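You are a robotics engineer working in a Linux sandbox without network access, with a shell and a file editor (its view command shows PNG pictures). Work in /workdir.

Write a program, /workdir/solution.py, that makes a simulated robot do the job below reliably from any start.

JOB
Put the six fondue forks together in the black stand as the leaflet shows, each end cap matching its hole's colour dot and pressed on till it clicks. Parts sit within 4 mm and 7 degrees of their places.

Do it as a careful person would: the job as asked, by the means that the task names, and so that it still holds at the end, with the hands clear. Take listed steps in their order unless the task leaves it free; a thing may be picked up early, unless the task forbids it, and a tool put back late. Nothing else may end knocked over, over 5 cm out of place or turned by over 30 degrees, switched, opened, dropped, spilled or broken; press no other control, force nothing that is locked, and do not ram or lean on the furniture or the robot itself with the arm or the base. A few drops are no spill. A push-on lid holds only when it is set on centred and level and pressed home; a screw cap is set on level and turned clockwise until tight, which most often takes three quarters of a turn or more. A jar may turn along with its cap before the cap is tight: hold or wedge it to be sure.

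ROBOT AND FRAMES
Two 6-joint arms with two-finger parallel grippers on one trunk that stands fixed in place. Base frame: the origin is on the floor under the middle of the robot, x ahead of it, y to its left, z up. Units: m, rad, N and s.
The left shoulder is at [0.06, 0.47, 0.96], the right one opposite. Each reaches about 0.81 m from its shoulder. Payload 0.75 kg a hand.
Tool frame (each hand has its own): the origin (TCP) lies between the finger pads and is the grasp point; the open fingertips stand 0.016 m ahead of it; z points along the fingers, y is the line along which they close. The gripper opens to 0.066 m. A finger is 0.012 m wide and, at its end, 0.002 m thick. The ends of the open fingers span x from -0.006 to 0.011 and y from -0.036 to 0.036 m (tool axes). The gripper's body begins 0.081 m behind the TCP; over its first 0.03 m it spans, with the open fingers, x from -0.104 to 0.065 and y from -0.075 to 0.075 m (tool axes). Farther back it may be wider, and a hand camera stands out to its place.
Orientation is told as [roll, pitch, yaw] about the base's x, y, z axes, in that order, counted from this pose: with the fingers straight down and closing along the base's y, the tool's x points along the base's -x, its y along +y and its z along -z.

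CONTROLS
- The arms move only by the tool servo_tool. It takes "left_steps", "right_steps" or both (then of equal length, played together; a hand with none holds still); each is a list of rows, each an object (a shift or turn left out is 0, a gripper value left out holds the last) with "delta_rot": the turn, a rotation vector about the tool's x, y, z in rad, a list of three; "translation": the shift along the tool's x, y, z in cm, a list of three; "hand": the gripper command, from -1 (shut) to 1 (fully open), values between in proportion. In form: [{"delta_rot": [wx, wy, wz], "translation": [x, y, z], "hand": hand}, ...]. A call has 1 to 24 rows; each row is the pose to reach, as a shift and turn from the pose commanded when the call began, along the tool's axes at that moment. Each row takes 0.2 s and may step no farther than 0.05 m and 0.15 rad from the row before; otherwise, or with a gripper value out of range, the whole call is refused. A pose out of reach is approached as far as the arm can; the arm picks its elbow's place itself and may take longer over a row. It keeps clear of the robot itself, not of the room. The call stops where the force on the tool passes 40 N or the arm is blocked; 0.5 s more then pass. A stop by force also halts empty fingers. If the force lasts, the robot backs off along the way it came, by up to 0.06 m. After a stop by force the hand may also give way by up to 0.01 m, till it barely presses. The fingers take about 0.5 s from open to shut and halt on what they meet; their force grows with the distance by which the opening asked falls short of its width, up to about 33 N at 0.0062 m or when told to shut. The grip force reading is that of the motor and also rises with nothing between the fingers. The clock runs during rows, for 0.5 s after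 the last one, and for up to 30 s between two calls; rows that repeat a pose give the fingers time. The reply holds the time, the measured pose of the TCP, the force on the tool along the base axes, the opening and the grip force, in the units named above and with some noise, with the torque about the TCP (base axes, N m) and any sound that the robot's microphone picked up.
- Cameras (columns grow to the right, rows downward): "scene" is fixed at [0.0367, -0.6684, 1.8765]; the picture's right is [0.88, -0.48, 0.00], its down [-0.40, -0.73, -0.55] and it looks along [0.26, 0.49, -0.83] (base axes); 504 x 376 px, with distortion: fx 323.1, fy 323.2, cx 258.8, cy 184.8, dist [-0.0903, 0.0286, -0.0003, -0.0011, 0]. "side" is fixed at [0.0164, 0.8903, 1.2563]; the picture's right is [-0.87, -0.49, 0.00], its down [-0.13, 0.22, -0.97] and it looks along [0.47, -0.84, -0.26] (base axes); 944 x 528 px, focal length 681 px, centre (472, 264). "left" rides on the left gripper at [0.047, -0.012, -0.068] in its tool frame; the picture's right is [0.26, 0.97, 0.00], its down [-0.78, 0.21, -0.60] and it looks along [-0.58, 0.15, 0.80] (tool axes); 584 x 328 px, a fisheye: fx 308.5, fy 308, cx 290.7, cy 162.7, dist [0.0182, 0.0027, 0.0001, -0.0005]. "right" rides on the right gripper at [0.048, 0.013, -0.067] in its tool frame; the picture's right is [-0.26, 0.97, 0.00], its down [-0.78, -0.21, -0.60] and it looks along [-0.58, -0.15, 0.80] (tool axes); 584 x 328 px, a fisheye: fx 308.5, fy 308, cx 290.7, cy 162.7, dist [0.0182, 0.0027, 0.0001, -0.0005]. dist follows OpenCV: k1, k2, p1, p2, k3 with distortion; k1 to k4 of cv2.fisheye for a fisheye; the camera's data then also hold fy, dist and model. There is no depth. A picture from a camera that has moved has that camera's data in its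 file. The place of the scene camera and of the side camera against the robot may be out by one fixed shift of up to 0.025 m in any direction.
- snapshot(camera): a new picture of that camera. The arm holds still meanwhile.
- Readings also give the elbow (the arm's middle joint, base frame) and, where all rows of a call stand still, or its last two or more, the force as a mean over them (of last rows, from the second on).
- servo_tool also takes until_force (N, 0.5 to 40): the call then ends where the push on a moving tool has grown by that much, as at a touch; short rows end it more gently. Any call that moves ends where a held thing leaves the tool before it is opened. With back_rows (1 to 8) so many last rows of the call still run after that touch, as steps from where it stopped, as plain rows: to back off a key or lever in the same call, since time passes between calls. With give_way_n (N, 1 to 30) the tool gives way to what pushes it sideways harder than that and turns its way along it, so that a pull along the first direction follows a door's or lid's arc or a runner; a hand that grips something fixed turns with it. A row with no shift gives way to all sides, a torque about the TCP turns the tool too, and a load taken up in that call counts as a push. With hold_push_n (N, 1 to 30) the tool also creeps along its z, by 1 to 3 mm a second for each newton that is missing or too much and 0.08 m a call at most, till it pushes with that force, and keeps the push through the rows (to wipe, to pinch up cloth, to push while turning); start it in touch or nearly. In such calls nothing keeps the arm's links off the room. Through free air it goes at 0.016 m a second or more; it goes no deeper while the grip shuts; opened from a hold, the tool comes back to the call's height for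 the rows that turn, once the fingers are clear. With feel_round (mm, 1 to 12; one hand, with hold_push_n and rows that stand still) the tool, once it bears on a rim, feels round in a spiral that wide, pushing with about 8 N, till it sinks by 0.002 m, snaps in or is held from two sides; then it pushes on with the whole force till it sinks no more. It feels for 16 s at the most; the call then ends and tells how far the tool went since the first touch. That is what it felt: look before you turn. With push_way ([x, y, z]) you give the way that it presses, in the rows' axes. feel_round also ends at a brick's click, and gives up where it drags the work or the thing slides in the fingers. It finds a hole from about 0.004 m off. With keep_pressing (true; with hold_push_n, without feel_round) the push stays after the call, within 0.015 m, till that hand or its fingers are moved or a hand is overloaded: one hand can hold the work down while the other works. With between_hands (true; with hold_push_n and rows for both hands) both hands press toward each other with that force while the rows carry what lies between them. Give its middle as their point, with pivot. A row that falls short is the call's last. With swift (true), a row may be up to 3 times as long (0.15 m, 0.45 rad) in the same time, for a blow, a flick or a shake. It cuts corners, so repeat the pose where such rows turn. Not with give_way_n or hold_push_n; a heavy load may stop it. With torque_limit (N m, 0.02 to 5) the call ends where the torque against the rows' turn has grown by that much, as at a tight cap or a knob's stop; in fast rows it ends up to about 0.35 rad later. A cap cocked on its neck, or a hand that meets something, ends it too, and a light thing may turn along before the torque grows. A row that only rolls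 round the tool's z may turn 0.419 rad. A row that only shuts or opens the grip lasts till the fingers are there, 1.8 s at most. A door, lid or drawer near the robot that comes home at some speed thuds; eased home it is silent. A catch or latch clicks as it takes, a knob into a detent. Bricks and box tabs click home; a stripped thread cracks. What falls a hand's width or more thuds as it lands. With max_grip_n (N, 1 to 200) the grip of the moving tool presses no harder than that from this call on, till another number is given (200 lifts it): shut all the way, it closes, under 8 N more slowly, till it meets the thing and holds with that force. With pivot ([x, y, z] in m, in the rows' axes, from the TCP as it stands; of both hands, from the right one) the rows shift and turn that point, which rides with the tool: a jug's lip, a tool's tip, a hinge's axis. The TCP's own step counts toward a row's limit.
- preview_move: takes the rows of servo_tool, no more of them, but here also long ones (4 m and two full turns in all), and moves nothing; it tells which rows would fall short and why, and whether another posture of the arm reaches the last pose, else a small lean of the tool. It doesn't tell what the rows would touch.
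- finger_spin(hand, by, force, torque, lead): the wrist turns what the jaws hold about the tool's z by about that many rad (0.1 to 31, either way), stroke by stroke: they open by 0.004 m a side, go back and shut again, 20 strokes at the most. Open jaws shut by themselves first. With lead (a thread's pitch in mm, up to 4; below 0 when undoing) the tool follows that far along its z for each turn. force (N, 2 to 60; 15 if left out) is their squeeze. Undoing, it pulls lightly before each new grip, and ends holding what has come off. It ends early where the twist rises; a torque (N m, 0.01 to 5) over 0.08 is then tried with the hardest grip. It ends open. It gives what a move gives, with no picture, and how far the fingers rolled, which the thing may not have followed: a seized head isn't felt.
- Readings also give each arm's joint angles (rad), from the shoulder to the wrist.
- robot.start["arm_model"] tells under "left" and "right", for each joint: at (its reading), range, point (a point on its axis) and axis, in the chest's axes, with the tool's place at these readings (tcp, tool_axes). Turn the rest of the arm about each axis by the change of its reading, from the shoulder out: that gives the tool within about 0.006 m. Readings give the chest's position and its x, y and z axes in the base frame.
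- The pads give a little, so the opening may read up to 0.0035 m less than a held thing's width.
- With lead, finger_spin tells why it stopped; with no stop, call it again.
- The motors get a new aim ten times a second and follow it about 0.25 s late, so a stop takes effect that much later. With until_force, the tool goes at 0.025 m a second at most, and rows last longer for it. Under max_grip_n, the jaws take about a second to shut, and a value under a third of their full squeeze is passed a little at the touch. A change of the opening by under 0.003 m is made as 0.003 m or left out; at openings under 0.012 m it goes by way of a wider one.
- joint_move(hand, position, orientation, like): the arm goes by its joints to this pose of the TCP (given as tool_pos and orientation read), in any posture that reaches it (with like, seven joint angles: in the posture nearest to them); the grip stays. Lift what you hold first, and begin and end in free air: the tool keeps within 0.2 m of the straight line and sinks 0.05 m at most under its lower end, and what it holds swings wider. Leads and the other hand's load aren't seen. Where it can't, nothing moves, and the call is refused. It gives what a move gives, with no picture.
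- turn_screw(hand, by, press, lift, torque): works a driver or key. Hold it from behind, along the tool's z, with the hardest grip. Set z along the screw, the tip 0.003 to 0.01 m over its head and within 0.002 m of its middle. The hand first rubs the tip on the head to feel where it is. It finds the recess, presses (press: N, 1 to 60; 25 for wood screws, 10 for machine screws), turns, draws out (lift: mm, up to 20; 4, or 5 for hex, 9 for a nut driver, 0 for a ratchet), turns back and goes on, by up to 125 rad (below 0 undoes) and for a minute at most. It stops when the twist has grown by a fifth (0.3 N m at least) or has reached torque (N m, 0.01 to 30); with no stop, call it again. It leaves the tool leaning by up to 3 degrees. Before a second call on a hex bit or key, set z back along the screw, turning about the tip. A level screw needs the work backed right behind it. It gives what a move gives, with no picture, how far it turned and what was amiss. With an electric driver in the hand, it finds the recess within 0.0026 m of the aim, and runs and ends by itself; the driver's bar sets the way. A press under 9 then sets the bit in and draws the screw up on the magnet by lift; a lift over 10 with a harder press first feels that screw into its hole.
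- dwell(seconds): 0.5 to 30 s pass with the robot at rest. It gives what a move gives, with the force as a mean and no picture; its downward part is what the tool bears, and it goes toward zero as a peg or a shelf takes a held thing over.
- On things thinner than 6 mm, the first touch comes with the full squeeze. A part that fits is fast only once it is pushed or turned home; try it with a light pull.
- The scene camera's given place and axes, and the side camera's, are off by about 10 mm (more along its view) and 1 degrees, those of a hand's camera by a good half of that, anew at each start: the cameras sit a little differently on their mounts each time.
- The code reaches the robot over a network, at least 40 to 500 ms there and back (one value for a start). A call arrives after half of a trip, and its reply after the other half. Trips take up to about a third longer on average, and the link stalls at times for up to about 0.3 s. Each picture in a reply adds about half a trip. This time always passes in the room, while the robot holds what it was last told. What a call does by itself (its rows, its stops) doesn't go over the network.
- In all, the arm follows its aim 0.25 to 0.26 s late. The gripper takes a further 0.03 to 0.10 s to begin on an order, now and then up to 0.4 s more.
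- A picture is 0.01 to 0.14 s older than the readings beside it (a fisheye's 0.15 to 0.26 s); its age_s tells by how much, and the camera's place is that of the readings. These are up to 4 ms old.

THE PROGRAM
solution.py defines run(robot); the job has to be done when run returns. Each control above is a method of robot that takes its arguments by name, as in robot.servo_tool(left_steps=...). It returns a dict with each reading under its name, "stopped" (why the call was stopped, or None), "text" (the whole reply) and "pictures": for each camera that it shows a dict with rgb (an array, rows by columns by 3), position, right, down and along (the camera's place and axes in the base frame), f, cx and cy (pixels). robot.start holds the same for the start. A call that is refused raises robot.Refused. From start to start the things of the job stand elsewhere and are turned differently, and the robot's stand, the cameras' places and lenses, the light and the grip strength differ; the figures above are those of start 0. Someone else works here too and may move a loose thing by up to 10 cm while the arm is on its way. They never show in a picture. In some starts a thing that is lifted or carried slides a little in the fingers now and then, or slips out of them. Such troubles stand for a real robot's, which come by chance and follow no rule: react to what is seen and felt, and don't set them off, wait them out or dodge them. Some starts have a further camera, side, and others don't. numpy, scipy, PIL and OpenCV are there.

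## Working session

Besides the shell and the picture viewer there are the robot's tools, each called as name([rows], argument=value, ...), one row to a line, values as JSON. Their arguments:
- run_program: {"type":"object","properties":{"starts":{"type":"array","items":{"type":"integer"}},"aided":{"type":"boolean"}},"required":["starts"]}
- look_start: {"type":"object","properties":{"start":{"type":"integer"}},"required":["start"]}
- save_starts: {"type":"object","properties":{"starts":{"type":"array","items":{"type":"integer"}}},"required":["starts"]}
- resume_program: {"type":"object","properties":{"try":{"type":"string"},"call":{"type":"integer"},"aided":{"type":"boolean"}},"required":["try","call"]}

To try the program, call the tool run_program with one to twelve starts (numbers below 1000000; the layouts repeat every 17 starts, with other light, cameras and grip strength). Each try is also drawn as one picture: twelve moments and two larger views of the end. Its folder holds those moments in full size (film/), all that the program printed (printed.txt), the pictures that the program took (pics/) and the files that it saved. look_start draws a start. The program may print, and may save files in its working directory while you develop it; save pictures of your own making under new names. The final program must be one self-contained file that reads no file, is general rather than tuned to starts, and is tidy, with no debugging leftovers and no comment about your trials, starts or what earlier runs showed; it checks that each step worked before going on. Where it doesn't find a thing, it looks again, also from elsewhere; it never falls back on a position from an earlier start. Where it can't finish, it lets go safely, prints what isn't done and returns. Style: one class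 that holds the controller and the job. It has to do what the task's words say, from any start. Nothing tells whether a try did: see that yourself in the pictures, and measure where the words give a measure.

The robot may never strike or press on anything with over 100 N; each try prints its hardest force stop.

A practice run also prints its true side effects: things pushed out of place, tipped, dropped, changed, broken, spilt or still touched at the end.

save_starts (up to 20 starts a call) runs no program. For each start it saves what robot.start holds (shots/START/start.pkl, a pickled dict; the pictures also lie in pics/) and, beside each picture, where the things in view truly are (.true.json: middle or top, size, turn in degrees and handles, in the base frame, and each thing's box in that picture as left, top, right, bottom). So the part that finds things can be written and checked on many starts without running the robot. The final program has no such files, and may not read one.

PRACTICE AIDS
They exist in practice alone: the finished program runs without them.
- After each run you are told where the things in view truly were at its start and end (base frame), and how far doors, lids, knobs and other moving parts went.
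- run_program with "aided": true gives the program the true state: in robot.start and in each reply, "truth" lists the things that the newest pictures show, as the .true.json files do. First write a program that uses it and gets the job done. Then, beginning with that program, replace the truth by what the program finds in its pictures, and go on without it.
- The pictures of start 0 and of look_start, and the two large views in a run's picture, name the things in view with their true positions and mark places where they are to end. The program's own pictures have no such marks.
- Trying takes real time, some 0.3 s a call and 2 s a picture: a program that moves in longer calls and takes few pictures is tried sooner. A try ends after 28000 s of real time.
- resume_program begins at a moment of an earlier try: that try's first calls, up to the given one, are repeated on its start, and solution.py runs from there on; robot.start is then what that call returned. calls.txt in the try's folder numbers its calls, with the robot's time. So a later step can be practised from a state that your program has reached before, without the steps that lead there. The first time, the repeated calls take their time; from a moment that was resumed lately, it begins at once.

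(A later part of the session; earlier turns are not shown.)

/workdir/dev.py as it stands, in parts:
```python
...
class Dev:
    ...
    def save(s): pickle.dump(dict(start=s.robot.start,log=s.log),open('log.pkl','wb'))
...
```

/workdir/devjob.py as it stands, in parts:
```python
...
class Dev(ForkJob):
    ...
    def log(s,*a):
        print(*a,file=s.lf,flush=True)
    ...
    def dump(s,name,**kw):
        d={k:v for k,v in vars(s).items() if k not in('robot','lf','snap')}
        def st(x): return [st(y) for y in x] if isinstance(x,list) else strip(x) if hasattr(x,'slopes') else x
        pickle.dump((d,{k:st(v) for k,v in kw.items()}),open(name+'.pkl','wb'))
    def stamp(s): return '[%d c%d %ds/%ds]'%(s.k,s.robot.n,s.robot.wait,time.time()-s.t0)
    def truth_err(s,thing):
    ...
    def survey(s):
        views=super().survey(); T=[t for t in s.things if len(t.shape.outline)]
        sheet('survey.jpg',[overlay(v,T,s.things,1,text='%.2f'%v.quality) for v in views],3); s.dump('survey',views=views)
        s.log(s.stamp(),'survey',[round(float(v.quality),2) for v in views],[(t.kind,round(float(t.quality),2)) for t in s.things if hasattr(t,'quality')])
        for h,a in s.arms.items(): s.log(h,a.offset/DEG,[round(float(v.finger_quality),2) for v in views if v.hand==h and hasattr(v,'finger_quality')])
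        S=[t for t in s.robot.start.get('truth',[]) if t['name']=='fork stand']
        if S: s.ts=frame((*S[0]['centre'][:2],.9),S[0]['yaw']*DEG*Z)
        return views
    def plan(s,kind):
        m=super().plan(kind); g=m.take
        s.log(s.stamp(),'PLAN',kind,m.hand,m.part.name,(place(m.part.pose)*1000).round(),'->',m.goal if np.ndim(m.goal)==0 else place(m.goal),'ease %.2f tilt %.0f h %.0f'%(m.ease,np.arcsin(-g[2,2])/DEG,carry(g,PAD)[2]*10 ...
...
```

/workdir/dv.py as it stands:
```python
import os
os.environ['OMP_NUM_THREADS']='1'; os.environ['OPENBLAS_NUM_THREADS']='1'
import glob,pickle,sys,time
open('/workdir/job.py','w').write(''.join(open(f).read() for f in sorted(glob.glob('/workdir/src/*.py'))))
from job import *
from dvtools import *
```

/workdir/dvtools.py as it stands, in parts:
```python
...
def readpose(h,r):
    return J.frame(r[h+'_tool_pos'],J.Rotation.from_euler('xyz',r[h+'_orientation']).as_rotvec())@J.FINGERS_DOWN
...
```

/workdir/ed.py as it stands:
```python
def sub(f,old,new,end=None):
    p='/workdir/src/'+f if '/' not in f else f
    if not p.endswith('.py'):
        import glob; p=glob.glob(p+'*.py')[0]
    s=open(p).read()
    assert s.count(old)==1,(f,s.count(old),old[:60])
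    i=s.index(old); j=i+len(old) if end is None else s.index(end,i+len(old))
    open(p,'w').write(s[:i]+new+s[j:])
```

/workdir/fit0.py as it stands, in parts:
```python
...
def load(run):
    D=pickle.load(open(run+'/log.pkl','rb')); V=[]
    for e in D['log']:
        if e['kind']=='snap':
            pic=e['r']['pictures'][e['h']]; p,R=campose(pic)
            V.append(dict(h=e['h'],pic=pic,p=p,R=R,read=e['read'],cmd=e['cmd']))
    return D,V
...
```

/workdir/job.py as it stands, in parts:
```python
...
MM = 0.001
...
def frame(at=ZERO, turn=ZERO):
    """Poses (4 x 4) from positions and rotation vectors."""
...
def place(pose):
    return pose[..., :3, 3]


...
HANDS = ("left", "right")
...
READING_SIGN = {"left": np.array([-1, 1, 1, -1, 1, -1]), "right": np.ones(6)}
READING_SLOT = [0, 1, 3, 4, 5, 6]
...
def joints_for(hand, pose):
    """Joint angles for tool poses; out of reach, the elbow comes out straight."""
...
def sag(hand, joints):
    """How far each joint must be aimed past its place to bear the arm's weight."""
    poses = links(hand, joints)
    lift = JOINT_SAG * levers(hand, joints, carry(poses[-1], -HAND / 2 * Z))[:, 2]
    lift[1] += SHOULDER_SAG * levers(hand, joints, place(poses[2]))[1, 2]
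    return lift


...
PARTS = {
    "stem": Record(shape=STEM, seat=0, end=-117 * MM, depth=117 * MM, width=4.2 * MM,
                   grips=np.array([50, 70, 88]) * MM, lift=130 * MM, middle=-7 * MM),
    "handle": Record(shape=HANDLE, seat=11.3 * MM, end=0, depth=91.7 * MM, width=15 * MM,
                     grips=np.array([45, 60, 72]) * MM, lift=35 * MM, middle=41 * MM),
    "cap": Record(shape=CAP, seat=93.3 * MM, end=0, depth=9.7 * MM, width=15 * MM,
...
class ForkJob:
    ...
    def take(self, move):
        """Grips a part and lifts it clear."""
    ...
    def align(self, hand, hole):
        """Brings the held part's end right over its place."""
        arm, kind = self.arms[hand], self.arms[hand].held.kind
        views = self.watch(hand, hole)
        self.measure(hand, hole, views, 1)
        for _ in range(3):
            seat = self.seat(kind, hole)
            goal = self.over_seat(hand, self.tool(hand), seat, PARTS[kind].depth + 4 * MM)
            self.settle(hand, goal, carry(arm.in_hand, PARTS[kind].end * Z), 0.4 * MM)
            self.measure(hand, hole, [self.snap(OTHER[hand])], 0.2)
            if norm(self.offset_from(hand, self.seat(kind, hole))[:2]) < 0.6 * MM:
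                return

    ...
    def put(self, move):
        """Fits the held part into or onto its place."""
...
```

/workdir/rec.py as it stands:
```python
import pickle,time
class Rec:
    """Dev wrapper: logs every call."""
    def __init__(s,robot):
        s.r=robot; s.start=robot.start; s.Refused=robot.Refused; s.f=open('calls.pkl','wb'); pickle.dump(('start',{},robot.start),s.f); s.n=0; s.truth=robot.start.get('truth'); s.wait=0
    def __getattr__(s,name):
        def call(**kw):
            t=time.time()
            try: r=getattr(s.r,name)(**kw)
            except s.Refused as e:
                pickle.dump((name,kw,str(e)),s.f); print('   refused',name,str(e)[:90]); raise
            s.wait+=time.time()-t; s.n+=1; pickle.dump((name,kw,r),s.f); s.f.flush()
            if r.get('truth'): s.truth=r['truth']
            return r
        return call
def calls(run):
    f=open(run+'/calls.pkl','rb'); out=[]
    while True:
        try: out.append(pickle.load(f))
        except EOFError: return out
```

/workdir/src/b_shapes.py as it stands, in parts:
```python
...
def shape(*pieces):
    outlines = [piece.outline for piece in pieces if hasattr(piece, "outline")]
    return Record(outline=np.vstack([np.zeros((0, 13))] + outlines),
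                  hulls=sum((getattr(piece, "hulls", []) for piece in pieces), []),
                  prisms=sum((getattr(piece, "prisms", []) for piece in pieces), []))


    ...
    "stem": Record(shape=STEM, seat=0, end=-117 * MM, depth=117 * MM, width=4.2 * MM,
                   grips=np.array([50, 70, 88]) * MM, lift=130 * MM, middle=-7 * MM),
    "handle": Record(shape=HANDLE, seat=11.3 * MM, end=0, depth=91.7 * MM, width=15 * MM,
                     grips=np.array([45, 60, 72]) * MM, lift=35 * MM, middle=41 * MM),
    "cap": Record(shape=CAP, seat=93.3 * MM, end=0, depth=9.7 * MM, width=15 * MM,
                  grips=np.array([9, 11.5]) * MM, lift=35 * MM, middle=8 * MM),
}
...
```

```bash
cd /workdir && cat runs/011_start0/log.txt | cut -c1-220 | head -70; ls runs
```

```text
[0 c78 214s/260s] survey [0.66, 0.65, 0.66, 0.61, 0.7, 0.66, 0.55, 0.63, 0.54, 0.67, 0.51, 0.69, 0.77, 0.73, 0.73, 0.73, 0.73, 0.71] [('leaflet', 0.75)]
left [ 0.12  0.26 -0.24 -0.32  1.6  -0.96] [0.83]
right [ 0.22 -0.13 -0.07 -0.46  1.6  -2.57] [0.77]
[0 c78 214s/262s] PLAN stem right stem 146 [ 400. -244. 1030.] -> 0 ease 0.94 tilt -0 h 50
    settle [-0.6 -0.9  0.2] -> [-0.6 -0.9  0.2] ang 0.26 n 0
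[1 c83 234s/282s]  spot q 0.75 moved [ 1.95 -2.22  0.  ] cam [-0.08 -0.02  0.01] true-est [-3.4  2.5 -0.3] tilt 0
    settle [ 0.9 -0.2 -0.5] -> [ 0.  -0.1  0.5] ang 0.21 n 1
    grip 1.5 mm 33 N
[2 c98 284s/334s]  meas q [0.6  0.53 0.72] off [ -1.6  -3.5 132.9] -> [  2.9  -2.5 134.3] tilt 0.4 seat 0.0 eyes [(207, -31, 19), (274, 0, 18), (168, 28, 60)] true-est [-2.   0.4 -1.3] tilt 1
    settle [-2.5 -2.9 13.3] -> [0.5 0.9 2.1] ang 0.33 n 7
[3 c109 304s/354s]  meas q [0.59 0.34] off [ -1.1   0.2 123. ] -> [ -2.    1.1 123.2] tilt 0.7 seat 0.0 eyes [(274, 0, 18), (156, 24, 60)] true-est [-2.2  0.  -2.2] tilt 1
    settle [1.1 2.  2.2] -> [-0.3  0.3 -0.2] ang 0.07 n 7
[4 c120 326s/376s]  meas q [0.6  0.34] off [ -0.4  -0.7 120.5] -> [  0.1  -0.4 121.1] tilt 0.2 seat 0.0 eyes [(275, 0, 18), (155, 24, 60)] true-est [-2.9  0.2 -3.1] tilt 0
    lower to 105: [  1.    2.4 106.2] F [4.8, 8.8, -0.1] w 1.1
    lower to 25: [ 2.4  2.9 27.8] F [1.0, 1.0, 1.9] w 1.1
    lower to -5: [0.7 4.4 2.6] F [0.7, 1.0, 3.2] w 1.1
[4 c126 349s/402s] PLAN stem right stem 148 [ 417. -280. 1030.] -> 1 ease 1.01 tilt -0 h 50
    settle [2.9 0.5 2.9] -> [0.9 0.  1.9] ang 0.55 n 1
[5 c132 364s/417s]  spot q 0.84 moved [ 1.45 -1.33  0.  ] cam [-0.05  0.01  0.  ] true-est [-3.3  1.1 -0.3] tilt 0
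    settle [-0.9 -0.6 -2.5] -> [ 0.3 -0.5 -0.5] ang 0.31 n 4
    grip 1.1 mm 33 N
[6 c149 414s/468s]  meas q [0.71 0.56 0.75] off [  2.9   2.  135.2] -> [  6.4   4.8 137.7] tilt 1.6 seat 0.0 eyes [(212, -40, 19), (271, -11, 19), (169, 18, 62)] true-est [-2.7  0.4 -0.7] tilt 2
    settle [ 4.8 -6.4 16.7] -> [1.  0.2 0.4] ang 0.41 n 7
[7 c160 435s/490s]  meas q [0.59 0.28] off [ -0.3   1.  121.4] -> [  0.3   0.8 122. ] tilt 0.2 seat 0.0 eyes [(271, -11, 19), (155, 12, 60)] true-est [-2.7  0.7 -1. ] tilt 1
    settle [ 0.8 -0.3  1. ] -> [ 0.2 -0.7 -2.3] ang 0.35 n 7
[8 c171 451s/506s]  meas q [0.62 0.31] off [  0.6   0.4 119.2] -> [  0.4   1.1 119.4] tilt 0.4 seat 0.0 eyes [(271, -11, 19), (153, 12, 59)] true-est [-2.4  0.1 -1.4] tilt 0
    settle [ 1.1 -0.4 -1.6] -> [-0.7  0.8  0.1] ang 0.82 n 7
[9 c182 468s/524s]  meas q [0.58 0.33] off [ -0.2  -0.2 121.1] -> [ -0.4   0.  121.3] tilt 0.0 seat 0.0 eyes [(271, -11, 19), (155, 12, 60)] true-est [-3.   0.7 -2.3] tilt 1
    lower to 105: [  2.1   0.6 105.2] F [4.5, 6.9, 0.7] w 1.1
    lower to 25: [ 0.5  1.  24.8] F [1.1, 0.2, 1.5] w 1.1
    lower to -5: [0.6 5.2 2. ] F [1.2, 0.3, 5.2] w 1.1
[9 c188 493s/551s] PLAN stem right stem 150 [ 433. -317. 1030.] -> 2 ease 1.01 tilt -0 h 88
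    settle [-2.4  0.  -0.5] -> [-0.3 -0.5 -0. ] ang 0.40 n 1
[10 c194 506s/564s]  spot q 0.83 moved [-0.22 -0.13  0.  ] cam [ 0.06 -0.08 -0.  ] true-est [-1.   0.4 -0.3] tilt 0
    settle [-0.9 -0.   1.8] -> [0.  0.2 1.6] ang 0.33 n 2
    grip 3.0 mm 33 N
[11 c210 560s/620s]  meas q [0.61 0.6  0.58] off [  3.1   1.9 133. ] -> [  6.7   4.4 132.7] tilt 1.4 seat 0.0 eyes [(232, -51, 21), (348, -9, 19), (201, 11, 67)] true-est [-0.6 -0.3 -0.7] tilt 0
    settle [ 4.4 -6.7 11.7] -> [-0.1 -0.2 -0.5] ang 0.30 n 7
[12 c221 579s/640s]  meas q [0.6  0.67] off [  0.2  -0.1 120.4] -> [  0.5   0.1 120.6] tilt 0.4 seat 0.0 eyes [(348, -9, 19), (191, 8, 65)] true-est [-1.4 -0.2 -1.6] tilt 1
    lower to 105: [  1.    0.8 105.7] F [4.7, 8.8, 2.7] w 3.0
    lower to 25: [ 0.5  1.3 26.7] F [0.0, 0.6, 1.8] w 3.0
    lower to -5: [0.4 3.4 1.1] F [-1.7, -2.6, 3.5] w 3.0
002_start0
003_start0
003_start17
003_start9
004_start3
004_start9
005_start1
005_start12
005_start5
006_start1
007_start1
008_start1
009_start1
010_start0
010_start1
010_start2
010_start3
011_start0
011_start4
```

```bash
cd /workdir && cat > an1.py <<'E'
from dv import *
from rec import calls
C=calls('runs/011_start0')
prev=None
for i,(n,kw,r) in enumerate(C):
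    if i<78: continue
    if n=='joint_move' and isinstance(r,dict):
        h=kw['hand']; aim=(np.array(kw['like'])[READING_SLOT])*READING_SIGN[h]
        q=joints_for(h,readpose(h,r)); q0=joints_for(h,readpose(h,prev))
        print(i,h[0],'aim-sag-q',((aim-sag(h,q)-q)*1000).round(1),'dq',((q-q0)*1000).round(1),'t %.1f'%(r['time_s']-prev['time_s']))
    elif n=='dwell':
        print(i,'dwell',[((joints_for(h,readpose(h,r))-joints_for(h,readpose(h,prev)))*1000).round(1) for h in HANDS])
    if isinstance(r,dict) and 'left_tool_pos' in r: prev=r
    if i>160: break
E
python3 an1.py
```

```text
82 dwell [array([0., 0., 0., 0., 0., 0.]), array([ 0.5,  3.5,  0.2, -3.7, -0.7,  1.3])]
85 r aim-sag-q [ 5.7 -9.7 -0.2  0.6  1.6  0.7] dq [ 2.  -1.8  0.3 -0.6  2.8 -0.7] t 0.9
86 r aim-sag-q [-0.1  0.8 -0.4 -0.2 -0.3 -1.9] dq [ 0.1 -0.6  0.4  0.2  0.   1.9] t 0.9
92 dwell [array([-0.1,  0.3,  0. , -3.2, -0. ,  4.3]), array([0., 0., 0., 0., 0., 0.])]
95 dwell [array([-0.1, -0. ,  0.6,  1.7,  1.6, -2.2]), array([0., 0., 0., 0., 0., 0.])]
97 dwell [array([0., 0., 0., 0., 0., 0.]), array([0., 0., 0., 0., 0., 0.])]
99 r aim-sag-q [-7.4 12.4 -7.4  1.9 -2.9  2.5] dq [-2.  18.5 -2.3 -8.5 -9.6 12.2] t 1.6
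100 r aim-sag-q [ -6.   12.3   4.3  12.3   1.2 -12.1] dq [ -2.    1.3   7.6 -14.7  -1.6  19.7] t 0.9
101 r aim-sag-q [  5.7 -13.    6.7  -6.6   0.6   8.7] dq [  1.1   1.5   1.3   7.4   2.4 -11.5] t 0.8
102 r aim-sag-q [ -5.8 -13.  -11.3  -6.5  -0.8  12.3] dq [-0.8 -0.9  0.9  3.9 -3.4 -8.7] t 1.0
103 r aim-sag-q [ -5.2 -13.6 -13.9   6.5   0.7  -4.8] dq [-1.3 -0.7  1.  -7.  -3.7 15.1] t 0.8
104 r aim-sag-q [  5.6 -15.3  -4.   -5.9  -2.8   2.2] dq [ 0.9 -0.8  1.1 -0.3  5.3 -0.8] t 0.9
105 r aim-sag-q [  5.  -15.1  -8.5   2.2   1.5  -3.7] dq [  1.2  -0.6  -6.  -10.   -3.4   7.3] t 0.9
106 dwell [array([0., 0., 0., 0., 0., 0.]), array([ 0.3,  0.2, -0.4,  1.3,  0.5, -0.3])]
108 dwell [array([0., 0., 0., 0., 0., 0.]), array([0., 0., 0., 0., 0., 0.])]
110 r aim-sag-q [  4.5 -18.4  15.9   2.5  -4.8  -2.7] dq [ 1.8  0.3 -1.8  4.  10.3 -7.1] t 1.4
111 r aim-sag-q [  4.3 -16.5   8.5   9.4   0.4  -8. ] dq [ 0.8 -1.2  5.3 -3.5 -2.1  2.6] t 0.9
112 r aim-sag-q [ -5.1 -13.6  -0.3   8.    4.7  -8.1] dq [-1.3 -4.2 10.9  2.  -4.5  4.1] t 0.9
113 r aim-sag-q [-6.2  0.5 -4.6 -6.9 -0.5  5.7] dq [ -0.4  -1.9  -8.8  15.1   0.2 -14.3] t 0.9
114 r aim-sag-q [-6.2 10.1 -0.8  3.  -4.1 -4. ] dq [-1.2  5.9  0.2 -5.3  3.1 -0.5] t 0.9
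115 r aim-sag-q [  4.5 -17.2  -7.1   0.9   0.5  -0.2] dq [ 0.6  1.4 -1.5  4.8 -4.  -2.4] t 0.9
116 r aim-sag-q [ -6.5 -17.1   1.2  -2.2   2.7   3.4] dq [-0.2 -1.7 -1.9  5.2  0.8 -5.9] t 0.9
117 dwell [array([0., 0., 0., 0., 0., 0.]), array([ 0.2,  0.5, -0.9,  2.4,  2.8,  1.4])]
119 dwell [array([0., 0., 0., 0., 0., 0.]), array([ 0.7,  0.8, -1.4, -2.2,  2.6,  0.8])]
130 r aim-sag-q [ 7.  -0.6  9.2  2.9 -2.1 -3.6] dq [ 5.1 -2.4  4.5  6.1  3.   1. ] t 0.9
131 dwell [array([0., 0., 0., 0., 0., 0.]), array([ 0.1, -1.1,  2.3, -1.1, -1.5,  0.1])]
134 r aim-sag-q [-4.4 -9.7 -7.1 -1.1  1.3  1.5] dq [-3.5 -9.9 -5.3  0.6 -4.4 -4.1] t 0.9
135 r aim-sag-q [ 4.8  7.   2.2 -2.9  1.9 -3.2] dq [ 3.   9.3 -1.9  0.2 -0.4  0.6] t 0.9
136 r aim-sag-q [-7.2 -8.9  0.6 -2.9  2.  -0.6] dq [ 1.  -6.4 -0.3  2.9  3.1 -2. ] t 0.9
137 r aim-sag-q [-5.1  5.9 -0.9  0.  -0.8 -3.5] dq [-3.3  7.1  1.2 -5.3  2.1  0.9] t 0.9
138 r aim-sag-q [-0.6 -2.5  1.5 -0.8  2.9 -0.8] dq [ 0.4  0.7 -1.1  1.2 -1.6 -1.8] t 0.9
143 dwell [array([ 0.1,  1.8, -0.4, -0.8, -1.2,  1.1]), array([0., 0., 0., 0., 0., 0.])]
146 dwell [array([-0.2,  0. ,  0.6,  6. ,  0.2, -3.7]), array([0., 0., 0., 0., 0., 0.])]
148 dwell [array([0., 0., 0., 0., 0., 0.]), array([0., 0., 0., 0., 0., 0.])]
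150 r aim-sag-q [ 4.9 11.7 10.9 -1.9 -1.1  4.9] dq [ 5.1 13.   3.5 15.4  2.5  7.6] t 1.7
151 r aim-sag-q [-6.6  9.5  2.  -5.8 -3.6  6.8] dq [ 0.6  7.  -0.7  4.3  5.  -0.1] t 0.9
152 r aim-sag-q [-6.1  8.9 -0.9 -7.5 -3.1  7.3] dq [-0.3  2.4 -9.3 -0.   1.9  0.6] t 0.9
153 r aim-sag-q [ 5.9 10.2  5.6  3.7  1.4 -4.1] dq [  0.3   0.4   6.3 -12.5   1.6  11.4] t 0.8
154 r aim-sag-q [  4.7 -12.5   7.1  -1.1  -1.6   0.9] dq [ 2.4  1.2  1.2  1.4  1.6 -5.4] t 0.9
155 r aim-sag-q [ -5.3 -12.3  -6.    0.6   2.9   4. ] dq [-1.6 -0.7  0.7 -0.3 -5.7  0.8] t 0.9
156 r aim-sag-q [  0.3 -14.8   5.5   3.3  -2.5  -2.7] dq [-0.6  0.7 -4.4 -1.6  5.3  7.9] t 0.9
157 dwell [array([0., 0., 0., 0., 0., 0.]), array([-1. , -1.8,  3.1, -0.5, -4.1,  1.2])]
159 dwell [array([0., 0., 0., 0., 0., 0.]), array([ 0.6,  1.2, -2. ,  0.1,  2.7, -0.5])]
161 r aim-sag-q [ 6.7 10.   7.7  2.6  1.5 -3. ] dq [-0.   0.5  0.8 -2.8 -1.4  0.1] t 1.4
```

```bash
cd /workdir && head -5 runs/011_start0/calls.txt; tail -3 runs/011_start0/calls.txt; ls runs/011_start0 | head -50 | tr '\n' ' '; python3 - <<'E'
from ed import sub
sub('b_','''                   grips=np.array([50, 70, 88]) * MM, lift=130 * MM, middle=-7 * MM),''','''                   grips=np.array([50, 70, 88]) * MM, lift=130 * MM, middle=-7 * MM, play=1.3 * MM),''')
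sub('b_','''lift=35 * MM, middle=41 * MM),''','''lift=35 * MM, middle=41 * MM, play=0.7 * MM),''')
sub('b_','''lift=35 * MM, middle=8 * MM),''','''lift=35 * MM, middle=8 * MM, play=0.7 * MM),''')
sub('g_','PARTS[kind].end * Z), 0.4 * MM)','PARTS[kind].end * Z), 0.8 * PARTS[kind].play)')
sub('g_','[:2]) < 0.6 * MM:','[:2]) < PARTS[kind].play:')
sub('/workdir/devjob.py','''    def stamp(s)''','''    def save(s,name):
        s.dump(name); s.log('SAVED',name,'after call',s.robot.n)
    @classmethod
    def resume(cls,robot,f):
        s=cls.__new__(cls); vars(s).update(pickle.load(open(f,'rb'))[0]); cv2.setNumThreads(1)
        s.t0=time.time(); s.lf=open('log.txt','w'); s.robot=Rec(robot); return s
    def stamp(s)''')
E
cat > solution.py <<'E'
import sys; sys.path.insert(0,'/workdir')
import os; os.environ['OMP_NUM_THREADS']='1'; os.environ['OPENBLAS_NUM_THREADS']='1'
from devjob import *
import traceback
def run(robot):
    job=Dev(robot)
    try:
        job.survey(); job.save('s0')
        for k,kind in enumerate(('stem','stem','handle','handle')):
            move=job.plan(kind); job.take(move); job.save('t%d'%(k+1)); job.put(move); job.save('s%d'%(k+1))
    except Exception: print(traceback.format_exc()[-600:])
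    print(job.stamp())
E
python3 -c "import dv"
```

```text
1 0.9 s joint_move
2 4.8 s servo_tool
3 5.7 s joint_move
4 7.8 s servo_tool
5 11.0 s servo_tool
225 467.1 s servo_tool
226 468.8 s servo_tool
227 471.5 s servo_tool
001_spot.jpg 001_spot.pkl 002_meas.jpg 002_meas.pkl 003_meas.jpg 003_meas.pkl 004_meas.jpg 004_meas.pkl 005_spot.jpg 005_spot.pkl 006_meas.jpg 006_meas.pkl 007_meas.jpg 007_meas.pkl 008_meas.jpg 008_meas.pkl 009_meas.jpg 009_meas.pkl 010_spot.jpg 010_spot.pkl 011_meas.jpg 011_meas.pkl 012_meas.jpg 012_meas.pkl calls.pkl calls.txt film film.png log.txt pics printed.txt solution.py survey.jpg survey.pkl 
```

run_program(starts=[0,4,2], aided=true)

```text
start 0: the program ran to its end; ended at 597 s after 312 calls; force stops 0; side effects: ff handle1 is still touched; picture: runs/012_start0/film.png
truly, at the start (base frame, m): fork stand middle [0.505, -0.01, 0.97], turned -90.0 degrees; fork stem middle [0.406, -0.243, 1.023], turned -66.0 degrees; fork handle middle [0.386, 0.118, 0.953], turned -87.0 degrees; fork stem middle [0.445, -0.226, 1.023], turned -66.0 degrees; fork handle middle [0.388, 0.076, 0.953], turned -87.0 degrees; fork stem middle [0.423, -0.279, 1.023], turned -66.0 degrees; fork handle middle [0.39, 0.034, 0.953], turned -87.0 degrees; fork stem middle [0.461, -0.262, 1.023], turned -66.0 degrees; fork handle middle [0.392, -0.008, 0.953], turned -87.0 degrees; fork stem middle [0.439, -0.316, 1.023], turned -66.0 degrees; fork handle middle [0.394, -0.05, 0.953], turned -87.0 degrees; fork stem middle [0.477, -0.299, 1.023], turned -66.0 degrees; fork handle middle [0.396, -0.092, 0.953], turned -87.0 degrees; end cap middle [0.346, -0.011, 0.92], turned -87.0 degrees; end cap middle [0.351, -0.095, 0.92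], turned -87.0 degrees; end cap middle [0.319, 0.186, 0.908], turned -13.0 degrees
truly, at the end (base frame, m): fork stand middle [0.505, -0.01, 0.97], turned -90.0 degrees; fork stem middle [0.505, 0.095, 1.033], turned 3.0 degrees; fork handle middle [0.506, 0.096, 1.093], turned -63.0 degrees; fork stem middle [0.444, -0.226, 1.023], turned -65.0 degrees; fork handle middle [0.502, 0.053, 1.192], turned -71.0 degrees; fork stem middle [0.505, 0.053, 1.033], turned -18.0 degrees; fork handle middle [0.39, 0.034, 0.953], turned -87.0 degrees; fork stem middle [0.461, -0.262, 1.023], turned -65.0 degrees; fork handle middle [0.392, -0.008, 0.953], turned -87.0 degrees; fork stem middle [0.439, -0.316, 1.023], turned -65.0 degrees; fork handle middle [0.395, -0.049, 0.953], turned -87.0 degrees; fork stem middle [0.477, -0.299, 1.023], turned -65.0 degrees; fork handle middle [0.397, -0.091, 0.953], turned -87.0 degrees; end cap middle [0.347, -0.01, 0.92], turned -87.0 degrees; end cap middle [0.351, -0.094, 0.92], turned -87.0 degrees; end cap middle [0.319, 0.186, 0.908], turned -13.0 degrees
Traceback (most recent call last):
  File "solution.py", line 10, in run
    move=job.plan(kind); job.take(move); job.save('t%d'%(k+1)); job.put(move); job.save('s%d'%(k+1))
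                                                                ~~~~~~~^^^^^^
  File "/workdir/job.py", line 1200, in put
    raise RuntimeError(f"a {part.kind} does not go onto its place")
RuntimeError: a handle does not go onto its place

[22 c312 827s/901s]

start 4: the program ran to its end; ended at 587 s after 289 calls; force stops 0; side effects: none; picture: runs/012_start4/film.png
truly, at the start (base frame, m): fork stand middle [0.503, 0.176, 0.97], turned -89.0 degrees; fork stem middle [0.415, -0.03, 1.023], turned -88.0 degrees; fork handle middle [0.381, 0.284, 0.953], turned -90.0 degrees; fork stem middle [0.457, -0.028, 1.023], turned -88.0 degrees; fork handle middle [0.381, 0.242, 0.953], turned -90.0 degrees; fork stem middle [0.417, -0.07, 1.023], turned -88.0 degrees; fork handle middle [0.38, 0.2, 0.953], turned -90.0 degrees; fork stem middle [0.459, -0.068, 1.023], turned -88.0 degrees; fork handle middle [0.38, 0.158, 0.953], turned -90.0 degrees; fork stem middle [0.418, -0.11, 1.023], turned -88.0 degrees; fork handle middle [0.38, 0.116, 0.953], turned -90.0 degrees; fork stem middle [0.46, -0.108, 1.023], turned -88.0 degrees; fork handle middle [0.38, 0.074, 0.953], turned -90.0 degrees; end cap middle [0.346, 0.156, 0.92], turned -74.0 degrees; end cap middle [0.333, 0.062, 0.92], turned -52.0 degrees; end cap middle [0.33, 0.381, 0.908], turned 114.0 degrees
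truly, at the end (base frame, m): fork stand middle [0.503, 0.176, 0.97], turned -89.0 degrees; fork stem middle [0.504, 0.071, 1.033], turned -78.0 degrees; fork handle middle [0.381, 0.285, 0.953], turned -90.0 degrees; fork stem middle [0.457, -0.028, 1.023], turned -88.0 degrees; fork handle middle [0.381, 0.243, 0.953], turned -90.0 degrees; fork stem middle [0.504, 0.113, 1.033], turned -72.0 degrees; fork handle middle [0.38, 0.201, 0.953], turned -90.0 degrees; fork stem middle [0.459, -0.068, 1.023], turned -88.0 degrees; fork handle middle [0.38, 0.159, 0.953], turned -90.0 degrees; fork stem middle [0.418, -0.11, 1.023], turned -88.0 degrees; fork handle middle [0.505, 0.113, 1.093], turned -177.0 degrees; fork stem middle [0.46, -0.108, 1.023], turned -88.0 degrees; fork handle middle [0.504, 0.071, 1.093], turned -101.0 degrees; end cap middle [0.346, 0.156, 0.92], turned -74.0 degrees; end cap middle [0.332, 0.062, 0.92], turned -52.0 degrees; end cap middle [0.33, 0.381, 0.908], turned 114.0 degrees
[23 c289 813s/884s]

start 2: the program ran to its end; ended at 53 s after 23 calls; force stops 0; side effects: none; picture: runs/012_start2/film.png
truly, at the start (base frame, m): fork stand middle [0.555, 0.14, 0.97], turned -90.0 degrees; fork stem middle [0.444, -0.059, 1.023], turned -93.0 degrees; fork handle middle [0.425, 0.255, 0.953], turned -92.0 degrees; fork stem middle [0.486, -0.062, 1.023], turned -93.0 degrees; fork handle middle [0.424, 0.213, 0.953], turned -92.0 degrees; fork stem middle [0.442, -0.099, 1.023], turned -93.0 degrees; fork handle middle [0.423, 0.171, 0.953], turned -92.0 degrees; fork stem middle [0.484, -0.101, 1.023], turned -93.0 degrees; fork handle middle [0.422, 0.129, 0.953], turned -92.0 degrees; fork stem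 middle [0.44, -0.139, 1.023], turned -93.0 degrees; fork handle middle [0.42, 0.087, 0.953], turned -92.0 degrees; fork stem middle [0.482, -0.141, 1.023], turned -93.0 degrees; fork handle middle [0.419, 0.045, 0.953], turned -92.0 degrees; end cap middle [0.495, 0.132, 0.908], turned -119.0 degrees; end cap middle [0.373, 0.046, 0.92], turned -92.0 degrees; end cap middle [0.408, 0.31, 0.908], turned 180.0 degrees
truly, at the end (base frame, m): fork stand middle [0.555, 0.14, 0.97], turned -90.0 degrees; fork stem middle [0.444, -0.059, 1.023], turned -93.0 degrees; fork handle middle [0.425, 0.255, 0.953], turned -92.0 degrees; fork stem middle [0.486, -0.062, 1.023], turned -93.0 degrees; fork handle middle [0.424, 0.213, 0.953], turned -92.0 degrees; fork stem middle [0.442, -0.099, 1.023], turned -93.0 degrees; fork handle middle [0.423, 0.171, 0.953], turned -92.0 degrees; fork stem middle [0.484, -0.101, 1.023], turned -93.0 degrees; fork handle middle [0.422, 0.129, 0.953], turned -92.0 degrees; fork stem middle [0.44, -0.139, 1.023], turned -93.0 degrees; fork handle middle [0.42, 0.087, 0.953], turned -92.0 degrees; fork stem middle [0.482, -0.141, 1.023], turned -93.0 degrees; fork handle middle [0.419, 0.045, 0.953], turned -92.0 degrees; end cap middle [0.495, 0.132, 0.908], turned -119.0 degrees; end cap middle [0.373, 0.046, 0.92], turned -92.0 degrees; end cap middle [0.408, 0.31, 0.908], turned 180.0 degrees
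^^^^
  File "/workdir/job.py", line 649, in follow
    self.steer(hand, aims, pace, rest)
    ~~~~~~~~~~^^^^^^^^^^^^^^^^^^^^^^^^
  File "/workdir/job.py", line 639, in steer
    self.take_reply(self.reading)
    ~~~~~~~~~~~~~~~^^^^^^^^^^^^^^
  File "/workdir/devjob.py", line 72, in take_reply
    super().take_reply(reply)
    ~~~~~~~~~~~~~~~~~~^^^^^^^
  File "/workdir/job.py", line 600, in take_reply
    raise RuntimeError(f"a move was stopped: {reply['stopped']}")
RuntimeError: a move was stopped: stopped in row 20 (right hand): the arm was blocked; the commanded pose is now the measured one

[0 c23 53s/59s]
```

```bash
cd /workdir && cut -c1-210 runs/012_start0/log.txt | sed -n '4,200p'
```

```text
SAVED s0 after call 77
[0 c77 230s/280s] PLAN stem right stem 146 [ 401. -244. 1030.] -> 0 ease 0.94 tilt -0 h 50
    settle [ 2.8  0.4 -0.1] -> [ 0.1  0.3 -0.5] ang 0.48 n 1
[1 c82 248s/298s]  spot q 0.76 moved [-0.94  0.04  0.  ] cam [ 0.06 -0.09  0.  ] true-est [-0.4  0.3 -0.3] tilt 0
    settle [-0.4  0.3 -0.4] -> [-0.4  0.3 -0.4] ang 0.11 n 0
    grip 3.0 mm 33 N
SAVED t1 after call 86
[2 c96 301s/353s]  meas q [0.55 0.59 0.77] off [ -0.1  -2.5 121.9] -> [  1.2  -0.5 124.7] tilt 1.0 seat 0.0 eyes [(223, -32, 20), (290, 1, 21), (159, 28, 60)] true-est [-1.3  0.3 -1.7] tilt 0
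    settle [-0.5 -1.2  3.7] -> [-0.1  0.9 -0.5] ang 0.50 n 6
[3 c106 317s/369s]  meas q [0.61 0.28] off [ -0.9  -0.1 120.5] -> [ -1.1   0.1 120.3] tilt 0.4 seat 0.0 eyes [(290, 1, 21), (154, 24, 59)] true-est [-1.8  0.6 -1.3] tilt 0
    lower to 105: [  0.2   1.  105.9] F [4.7, 8.1, -0.5] w 3.0
    lower to 25: [-1.4  1.8 28.7] F [0.5, 1.2, 2.2] w 3.0
    lower to -5: [0.7 3.3 1.5] F [2.2, 3.8, 3.2] w 3.0
SAVED s1 after call 112
[3 c112 341s/395s] PLAN stem right stem 148 [ 417. -281. 1030.] -> 1 ease 1.01 tilt -0 h 50
    settle [0.4 1.6 2.1] -> [0.4 1.6 2.1] ang 0.59 n 0
[4 c117 353s/408s]  spot q 0.83 moved [ 3.34 -2.15  0.  ] cam [-0.16  0.05  0.01] true-est [-4.1  2.  -0.3] tilt 0
    settle [ 0.4  0.7 -1.8] -> [-0.1  0.   0.9] ang 0.24 n 3
    grip 1.5 mm 33 N
SAVED t2 after call 124
[5 c133 411s/468s]  meas q [0.65 0.64 0.75] off [  0.7   0.5 133.4] -> [  4.2  -1.  134.4] tilt 0.6 seat 0.0 eyes [(233, -53, 24), (310, -5, 22), (166, 17, 62)] true-est [-1.1  0.8 -1.4] tilt 1
    settle [-1.  -4.2 13.4] -> [-0.5  0.1  0.6] ang 0.22 n 2
[6 c139 425s/482s]  meas q [0.64 0.34] off [ -0.1  -0.5 121.5] -> [ -0.5  -0.1 122.1] tilt 0.2 seat 0.0 eyes [(310, -5, 22), (155, 12, 60)] true-est [-0.9  0.9 -2.1] tilt 0
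    lower to 105: [ -2.5   1.2 106.3] F [4.4, 7.4, 1.3] w 1.1
    lower to 25: [-0.1  1.6 28. ] F [0.1, 1.2, 2.4] w 1.1
    lower to -5: [-0.2  3.3  2. ] F [-0.8, 0.4, 3.3] w 1.1
SAVED s2 after call 145
[6 c145 458s/518s] PLAN handle left handle 125 [381. 117. 912.] -> 0 ease 1.00 tilt 15 h 72
    settle [2.  1.6 0.6] -> [-0.5  0.4 -0.6] ang 0.49 n 1
[7 c152 475s/535s]  spot q 0.86 moved [-0.22 -0.02  0.  ] cam [-0.54 -0.07  0.14] true-est [-0.3  0.2 -0. ] tilt 0
    settle [ 0.2 -1.5 -0.6] -> [-0.1 -0.3 -0.4] ang 0.47 n 4
    grip 13.3 mm 32 N
SAVED t3 after call 160
[8 c171 535s/597s]  meas q [0.85 0.55 0.67] off [  0.5  -0.4 102.8] -> [  1.3   0.2 101.8] tilt 0.3 seat 0.4 eyes [(245, 78, 19), (355, 22, 16), (103, 10, 36)] true-est [-0.9 -0.2  1.8] tilt 0
    settle [ 0.2 -1.3  6.1] -> [ 0.3  1.3 -0.1] ang 0.66 n 7
[9 c182 551s/614s]  meas q [0.58 0.65] off [-1.3  0.3 95.4] -> [-1.3 -0.1 97. ] tilt 0.3 seat 0.3 eyes [(355, 22, 16), (100, 8, 34)] true-est [ 0.  -0.8 -0.4] tilt 0
    settle [-0.1  1.4  1.2] -> [0.1 0.4 0.6] ang 0.29 n 2
[10 c188 563s/626s]  meas q [0.59 0.66] off [ 0.1  0.5 96.9] -> [-0.1  0.7 96.5] tilt 0.3 seat 0.4 eyes [(355, 22, 16), (99, 9, 33)] true-est [-0.7 -0.7  0. ] tilt 1
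    lower to 80: [-0.3  0.9 81.1] F [4.0, -6.2, 2.5] w 12.9
    lower to 25: [-1.3  0.7 26.2] F [0.7, -0.1, 1.7] w 12.9
    lower to -5: [-0.9  1.5  0.1] F [0.5, -0.8, 5.4] w 12.9
SAVED s3 after call 194
[10 c194 586s/652s] PLAN handle left handle 126 [383.  75. 912.] -> 1 ease 1.00 tilt 15 h 72
    settle [-0.5 -1.8  2.7] -> [ 0.2 -0.2  1.6] ang 0.53 n 1
[11 c200 599s/665s]  spot q 0.91 moved [ 0.53 -0.4   0.  ] cam [0.03 0.83 0.34] true-est [-1.2  0.5 -0. ] tilt 0
    settle [ 0.3  0.3 -0.3] -> [ 0.3  0.3 -0.3] ang 0.37 n 0
    grip 13.7 mm 33 N
SAVED t4 after call 204
[12 c213 638s/705s]  meas q [0.95 0.79 0.62] off [ -0.5  -0.  107. ] -> [  0.6  -0.6 108.7] tilt 0.7 seat 0.5 eyes [(209, 87, 20), (270, 33, 19), (107, 3, 38)] true-est [ 0.5  0.4 -1.1] tilt 0
    settle [-0.7 -0.6 12.9] -> [-0.1  0.1 -0.1] ang 0.80 n 7
[13 c224 654s/722s]  meas q [0.76 0.68] off [ 0.1  0.  95.8] -> [-1.3  1.6 95. ] tilt 1.3 seat 0.5 eyes [(270, 33, 19), (97, 3, 32)] true-est [-0.9 -0.5 -0.4] tilt 1
    settle [ 1.6  1.3 -0.7] -> [0.1 0.3 1.1] ang 0.06 n 6
[14 c234 669s/737s]  meas q [0.8  0.69] off [ 0.6 -0.2 96.1] -> [ 0.   0.5 96.1] tilt 1.0 seat 0.5 eyes [(271, 33, 19), (99, 3, 32)] true-est [-2.1 -0.7 -0.6] tilt 0
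    lower to 80: [ 0.8 -0.1 91.2] F [3.4, -6.2, 6.0] w 13.3
    lower to 100: [-0.2 -1.5 97.6] F [-4.3, 6.1, -3.7] w 13.3
[15 c244 695s/764s]  meas q [0.88 0.75 0.66] off [-0.3 -1.3 97.6] -> [ 0.2 -2.7 98.4] tilt 0.3 seat 0.9 eyes [(195, 69, 22), (321, 21, 20), (103, 3, 33)] true-est [ 0.2 -0.  -0.9] tilt 0
    settle [-2.7 -0.2  2.6] -> [0.2 0.4 1.1] ang 0.16 n 7
[16 c255 710s/780s]  meas q [0.8 0.7] off [-0.5  0.3 96.5] -> [-1.3  1.5 95.6] tilt 1.8 seat 0.9 eyes [(322, 22, 20), (97, 2, 32)] true-est [-0.8 -0.3 -0.2] tilt 1
    settle [ 1.5  1.3 -0. ] -> [ 0.1 -0.4 -0.7] ang 0.38 n 2
[17 c261 720s/791s]  meas q [0.78 0.69] off [ 0.5  0.1 95. ] -> [ 0.5  1.2 95.2] tilt 2.0 seat 0.9 eyes [(321, 22, 20), (99, 3, 32)] true-est [-1.2 -0.8  0.2] tilt 1
    settle [ 1.2 -0.5 -0.5] -> [ 0.3  1.2 -1. ] ang 0.35 n 7
[18 c272 736s/807s]  meas q [0.75 0.66] off [-0.9  0.5 94.9] -> [-1.3  1.4 94.8] tilt 1.1 seat 0.8 eyes [(322, 21, 20), (99, 2, 33)] true-est [-2.2 -1.5 -0.5] tilt 1
    lower to 80: [-3.2  0.2 91.2] F [4.8, -5.7, 6.5] w 13.3
    lower to 100: [-1.  -1.8 99. ] F [-5.1, 6.8, -3.5] w 13.3
[19 c282 773s/845s]  meas q [0.88 0.68 0.67] off [-0.9 -1.7 99. ] -> [ 0.4 -6.  99.1] tilt 1.1 seat 0.7 eyes [(202, 77, 17), (333, 22, 20), (105, 2, 34)] true-est [ 0.8 -0.3  0.3] tilt 1
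    settle [-6.  -0.4  3.3] -> [ 0.5 -0.1 -0.3] ang 0.76 n 4
[20 c290 786s/859s]  meas q [0.72 0.67] off [ 0.1  0.6 95.4] -> [-0.6  1.4 94.9] tilt 0.8 seat 0.6 eyes [(333, 22, 20), (96, 3, 33)] true-est [-0.6 -0.7  0.3] tilt 0
    settle [ 1.4  0.6 -0.7] -> [-0.1  0.3 -0.5] ang 0.12 n 5
[21 c299 800s/874s]  meas q [0.73 0.69] off [-0.4  0.1 95.4] -> [-0.6  0.9 95.3] tilt 1.0 seat 0.6 eyes [(333, 22, 20), (97, 3, 33)] true-est [-1.  -0.8 -0.1] tilt 0
    settle [ 0.9  0.6 -0.4] -> [-0.1 -1.2 -1.9] ang 0.30 n 7
[22 c310 818s/892s]  meas q [0.73 0.66] off [ 1.2  0.6 94.7] -> [ 1.2  1.  94.9] tilt 0.9 seat 0.6 eyes [(332, 22, 20), (98, 4, 33)] true-est [-0.9 -1.1  0.4] tilt 0
    lower to 80: [-0.5 -0.7 91.2] F [3.8, -5.9, 5.3] w 12.9
    lower to 100: [-0.5 -0.8 99.3] F [-4.1, 8.2, -3.6] w 12.9
```

```bash
cd /workdir && cut -c1-210 runs/012_start4/log.txt | grep -A200 'SAVED s2'; cat runs/012_start2/log.txt; cat > an2.py <<'E'
from dv import *
from rec import calls
C=calls('runs/012_start2')
for i,(n,kw,r) in enumerate(C[-7:]):
    if isinstance(r,dict) and 'left_tool_pos' in r: print(n,{k:len(v) if k.endswith('steps') else v for k,v in kw.items()},r['right_tool_pos'],r['right_joint angles'],r['right_wrist_force'],r['left_tool_pos'],r['left_elbow'],r['right_elbow'])
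print(C[-1][2]['text'])
pr=[c[2] for c in C[:-1] if isinstance(c[2],dict) and 'left_tool_pos' in c[2]][-1]
T0=readpose('right',pr)
for row in C[-1][1]['right_steps']:
    T=T0@frame(np.array(row['translation'])/100,row['delta_rot']); print(place(T)*1000,joints_for('right',T))
E
python3 an2.py
```

```text
SAVED s2 after call 195
[14 c195 574s/637s] PLAN handle left handle 130 [382.  77. 912.] -> 5 ease 1.01 tilt 15 h 72
    settle [-0.3 -0.5  2. ] -> [-0.3 -0.5  2. ] ang 0.37 n 0
[15 c200 587s/651s]  spot q 0.86 moved [ 1.23 -0.03  0.  ] cam [-0.38 -1.24 -0.47] true-est [-2.   0.8 -0. ] tilt 0
    settle [-0.3 -0.3  0.2] -> [-0.3 -0.3  0.2] ang 0.19 n 0
    grip 13.8 mm 33 N
SAVED t3 after call 204
[16 c213 629s/694s]  meas q [0.95 0.84 0.7 ] off [ -1.8   0.4 107.7] -> [ -1.9  -1.6 108.5] tilt 0.7 seat 0.4 eyes [(204, 70, 20), (351, 11, 16), (114, -4, 36)] true-est [-1.8 -0.8 -0.8] tilt 1
    settle [-1.6  1.9 12.8] -> [-0.3 -0.1  0. ] ang 0.18 n 5
[17 c222 643s/708s]  meas q [0.78 0.67] off [ 0.1 -0.2 95.7] -> [ 0.5  1.1 94.9] tilt 0.4 seat 0.4 eyes [(352, 11, 15), (104, -3, 31)] true-est [-1.9 -0.2 -0.2] tilt 1
    settle [ 1.1 -0.5 -0.8] -> [-0.2  0.4  0.3] ang 0.08 n 5
[18 c231 654s/720s]  meas q [0.78 0.67] off [-0.4 -0.2 96. ] -> [-0.3  0.2 95.8] tilt 0.2 seat 0.4 eyes [(351, 11, 15), (106, -4, 31)] true-est [-2.2 -0.8 -0.2] tilt 1
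    lower to 80: [ 0.4  0.4 81. ] F [3.4, -6.0, 2.1] w 13.8
    lower to 25: [-0.7  1.1 26.5] F [1.0, -1.1, 2.5] w 13.8
    lower to -5: [0.5 1.9 0.7] F [1.6, -1.5, 6.3] w 13.8
SAVED s3 after call 237
[18 c237 678s/747s] PLAN handle left handle 129 [382. 119. 912.] -> 4 ease 1.01 tilt 30 h 45
    settle [ 0.3 -0.7  2.1] -> [ 0.3 -0.7  2.1] ang 0.41 n 0
[19 c242 690s/759s]  spot q 0.82 moved [1.25 0.09 0.  ] cam [-1.26 -0.86 -0.52] true-est [-2.   1.7 -0. ] tilt 0
    settle [-0.3 -0.5 -1.6] -> [-0.4  0.1  0.2] ang 0.26 n 1
    grip 13.8 mm 33 N
SAVED t4 after call 247
[20 c257 744s/813s]  meas q [0.88 0.73 0.69] off [  0.9  -0.7 105.6] -> [  0.9  -2.7 106.2] tilt 0.5 seat 0.8 eyes [(158, 29, 14), (230, 91, 14), (112, -68, 33)] true-est [-1.1 -1.5 -0.6] tilt 0
    settle [-2.6 -0.9 10.5] -> [ 0.   0.1 -0.3] ang 0.56 n 6
[21 c267 759s/830s]  meas q [0.76 0.68] off [-0.2  0.  95.3] -> [ 0.7 -0.3 95.4] tilt 0.5 seat 0.9 eyes [(229, 91, 14), (105, -70, 28)] true-est [-2.  -0.3 -0.7] tilt 0
    settle [-0.3 -0.7 -0.3] -> [ 0.  -0.   0.6] ang 0.35 n 1
[22 c272 768s/839s]  meas q [0.73 0.72] off [ 0.  -0.  96.7] -> [ 1.  -0.1 96.7] tilt 0.9 seat 0.9 eyes [(229, 91, 14), (105, -70, 28)] true-est [-1.5  1.  -0.1] tilt 1
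    settle [-0.1 -1.   1. ] -> [ 0.1 -0.4  1. ] ang 0.49 n 7
[23 c283 786s/857s]  meas q [0.74 0.71] off [ 0.5 -0.  96.2] -> [ 0.4 -0.1 96.2] tilt 0.5 seat 1.0 eyes [(230, 91, 14), (105, -70, 28)] true-est [-2.2  0.5 -0.7] tilt 1
    lower to 80: [-0.2  1.1 80.7] F [7.0, -3.4, 4.5] w 13.8
    lower to 25: [ 0.3  1.1 26.8] F [4.3, -2.5, 0.9] w 13.8
    lower to -5: [1.8 2.  1.4] F [2.2, -0.2, 6.4] w 13.8
SAVED s4 after call 289
    !! stopped in row 20 (right hand): the arm was blocked; the commanded pose is now the measured one {'stops so far': 1, 'stopped in row 20 (right hand)': 'the arm was blocked; the commanded pose is now the measured one'}
dwell {'seconds': 1.0} [0.2684, -0.4697, 1.2713] [0.007, -0.639, 0.0, 1.487, -0.003, 1.682, 0.003] [0.1, 0.9, -3.0] [0.2563, 0.2756, 1.1458] [0.0109, 0.5211, 1.258] [-0.071, -0.471, 1.2361]
servo_tool {'left_steps': 7} [0.2684, -0.4697, 1.2713] [0.007, -0.639, 0.0, 1.487, -0.003, 1.682, 0.003] [-0.2, 1.3, -3.0] [0.267, 0.4679, 1.2727] [-0.074, 0.469, 1.2349] [-0.071, -0.471, 1.2361]
servo_tool {'right_steps': 12} [0.3307, -0.1316, 1.2686] [1.049, 0.415, 0.0, 0.257, -0.386, 2.08, 0.524] [-1.5, -3.2, -2.7] [0.2668, 0.4677, 1.273] [-0.074, 0.469, 1.2349] [0.148, -0.3181, 1.2101]
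dwell {'seconds': 1.0} [0.331, -0.132, 1.2688] [1.049, 0.415, 0.0, 0.257, -0.389, 2.08, 0.524] [-0.7, -2.7, -1.7] [0.2668, 0.4677, 1.273] [-0.074, 0.469, 1.2349] [0.148, -0.3181, 1.2101]
servo_tool {'right_steps': 20} [0.2749, 0.0683, 1.2667] [1.356, 0.649, 0.0, 0.119, -0.501, 1.506, 1.257] [0.7, 6.5, 6.9] [0.2668, 0.4683, 1.273] [-0.0739, 0.4701, 1.2352] [0.109, -0.246, 1.1629]
time_s: 53.2
left_tool_pos: [0.2668, 0.4683, 1.273]
left_orientation: [-0.004, -0.627, -0.011]
left_wrist_force: [-0.4, 1.9, 0.9]
left_torque: [-0.02, 0.02, -0.03]
left_gripper_width: 0.066
left_gripper_force: 0.1
left_joint angles: [-0.002, -0.649, 0.0, 1.491, 0.01, 1.674, -0.01]
left_elbow: [-0.0739, 0.4701, 1.2352]
right_tool_pos: [0.2749, 0.0683, 1.2667]
right_orientation: [0.833, -0.585, -0.368]
right_wrist_force: [0.7, 6.5, 6.9]
right_torque: [-0.03, 0.04, -0.1]
right_gripper_width: 0.066
right_gripper_force: 0.0
right_joint angles: [1.356, 0.649, 0.0, 0.119, -0.501, 1.506, 1.257]
right_elbow: [0.109, -0.246, 1.1629]
right joints allow a turn about the tool's z of: [1.745, -4.363]
chest position: [0.0001, -0.0, 0.9601]
chest axes: [[1.0, 0.0, 0.0], [0.0, 1.0, 0.0], [0.0, 0.0, 1.0]]
stops so far: 1
stopped in row 20 (right hand): the arm was blocked; the commanded pose is now the measured one
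[ 340.48 -122.59 1272.43] [ 1.07  0.4   0.31 -0.44  1.99  0.62]
[ 348.75 -113.62 1275.95] [ 1.08  0.36  0.4  -0.48  1.88  0.72]
[ 355.55 -104.87 1279.31] [ 1.1   0.32  0.5  -0.53  1.76  0.82]
[ 360.63  -96.14 1282.4 ] [ 1.12  0.28  0.6  -0.57  1.65  0.92]
[ 365.31  -85.22 1285.15] [ 1.14  0.25  0.69 -0.62  1.53  1.03]
[ 367.64  -73.84 1287.68] [ 1.16  0.22  0.78 -0.67  1.41  1.14]
[ 367.33  -61.95 1289.71] [ 1.17  0.19  0.87 -0.72  1.3   1.25]
[ 364.13  -49.59 1290.93] [ 1.19  0.16  0.96 -0.76  1.18  1.35]
[ 357.83  -36.87 1291.  ] [ 1.21  0.13  1.05 -0.81  1.06  1.46]
[ 348.27  -24.03 1289.57] [ 1.23  0.1   1.14 -0.86  0.95  1.57]
[ 335.33  -11.38 1286.31] [ 1.25  0.07  1.23 -0.91  0.83  1.67]
[ 318.98    0.64 1280.91] [ 1.27  0.03  1.32 -0.95  0.71  1.78]
[ 299.26   11.52 1273.12] [ 1.28  0.    1.41 -1.    0.59  1.88]
[ 276.29   20.68 1262.78] [ 1.3  -0.03  1.5  -1.04  0.48  1.99]
[ 250.29   27.48 1249.77] [ 1.32 -0.06  1.59 -1.08  0.36  2.09]
[ 261.77   26.31 1228.51] [ 1.3  -0.05  1.62 -1.07  0.36  2.09]
[ 273.05   24.02 1207.26] [ 1.28 -0.03  1.64 -1.05  0.36  2.1 ]
[ 288.17   14.95 1176.16] [ 1.24 -0.03  1.7  -1.03  0.36  2.11]
[ 302.27    3.61 1145.42] [ 1.21 -0.02  1.75 -1.01  0.36  2.11]
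[ 315.15   -9.9  1115.15] [ 1.18 -0.01  1.8  -0.99  0.36  2.12]
```

```bash
cd /workdir && python3 -c "
import cv2,numpy as np
ims=[cv2.imread('runs/012_start0/%03d_meas.jpg'%k) for k in (19,21)]
w=max(i.shape[1] for i in ims); cv2.imwrite('t.jpg',np.vstack([np.pad(i,((0,0),(0,w-i.shape[1]),(0,0))) for i in ims]))"
```

```text
(no output)
```

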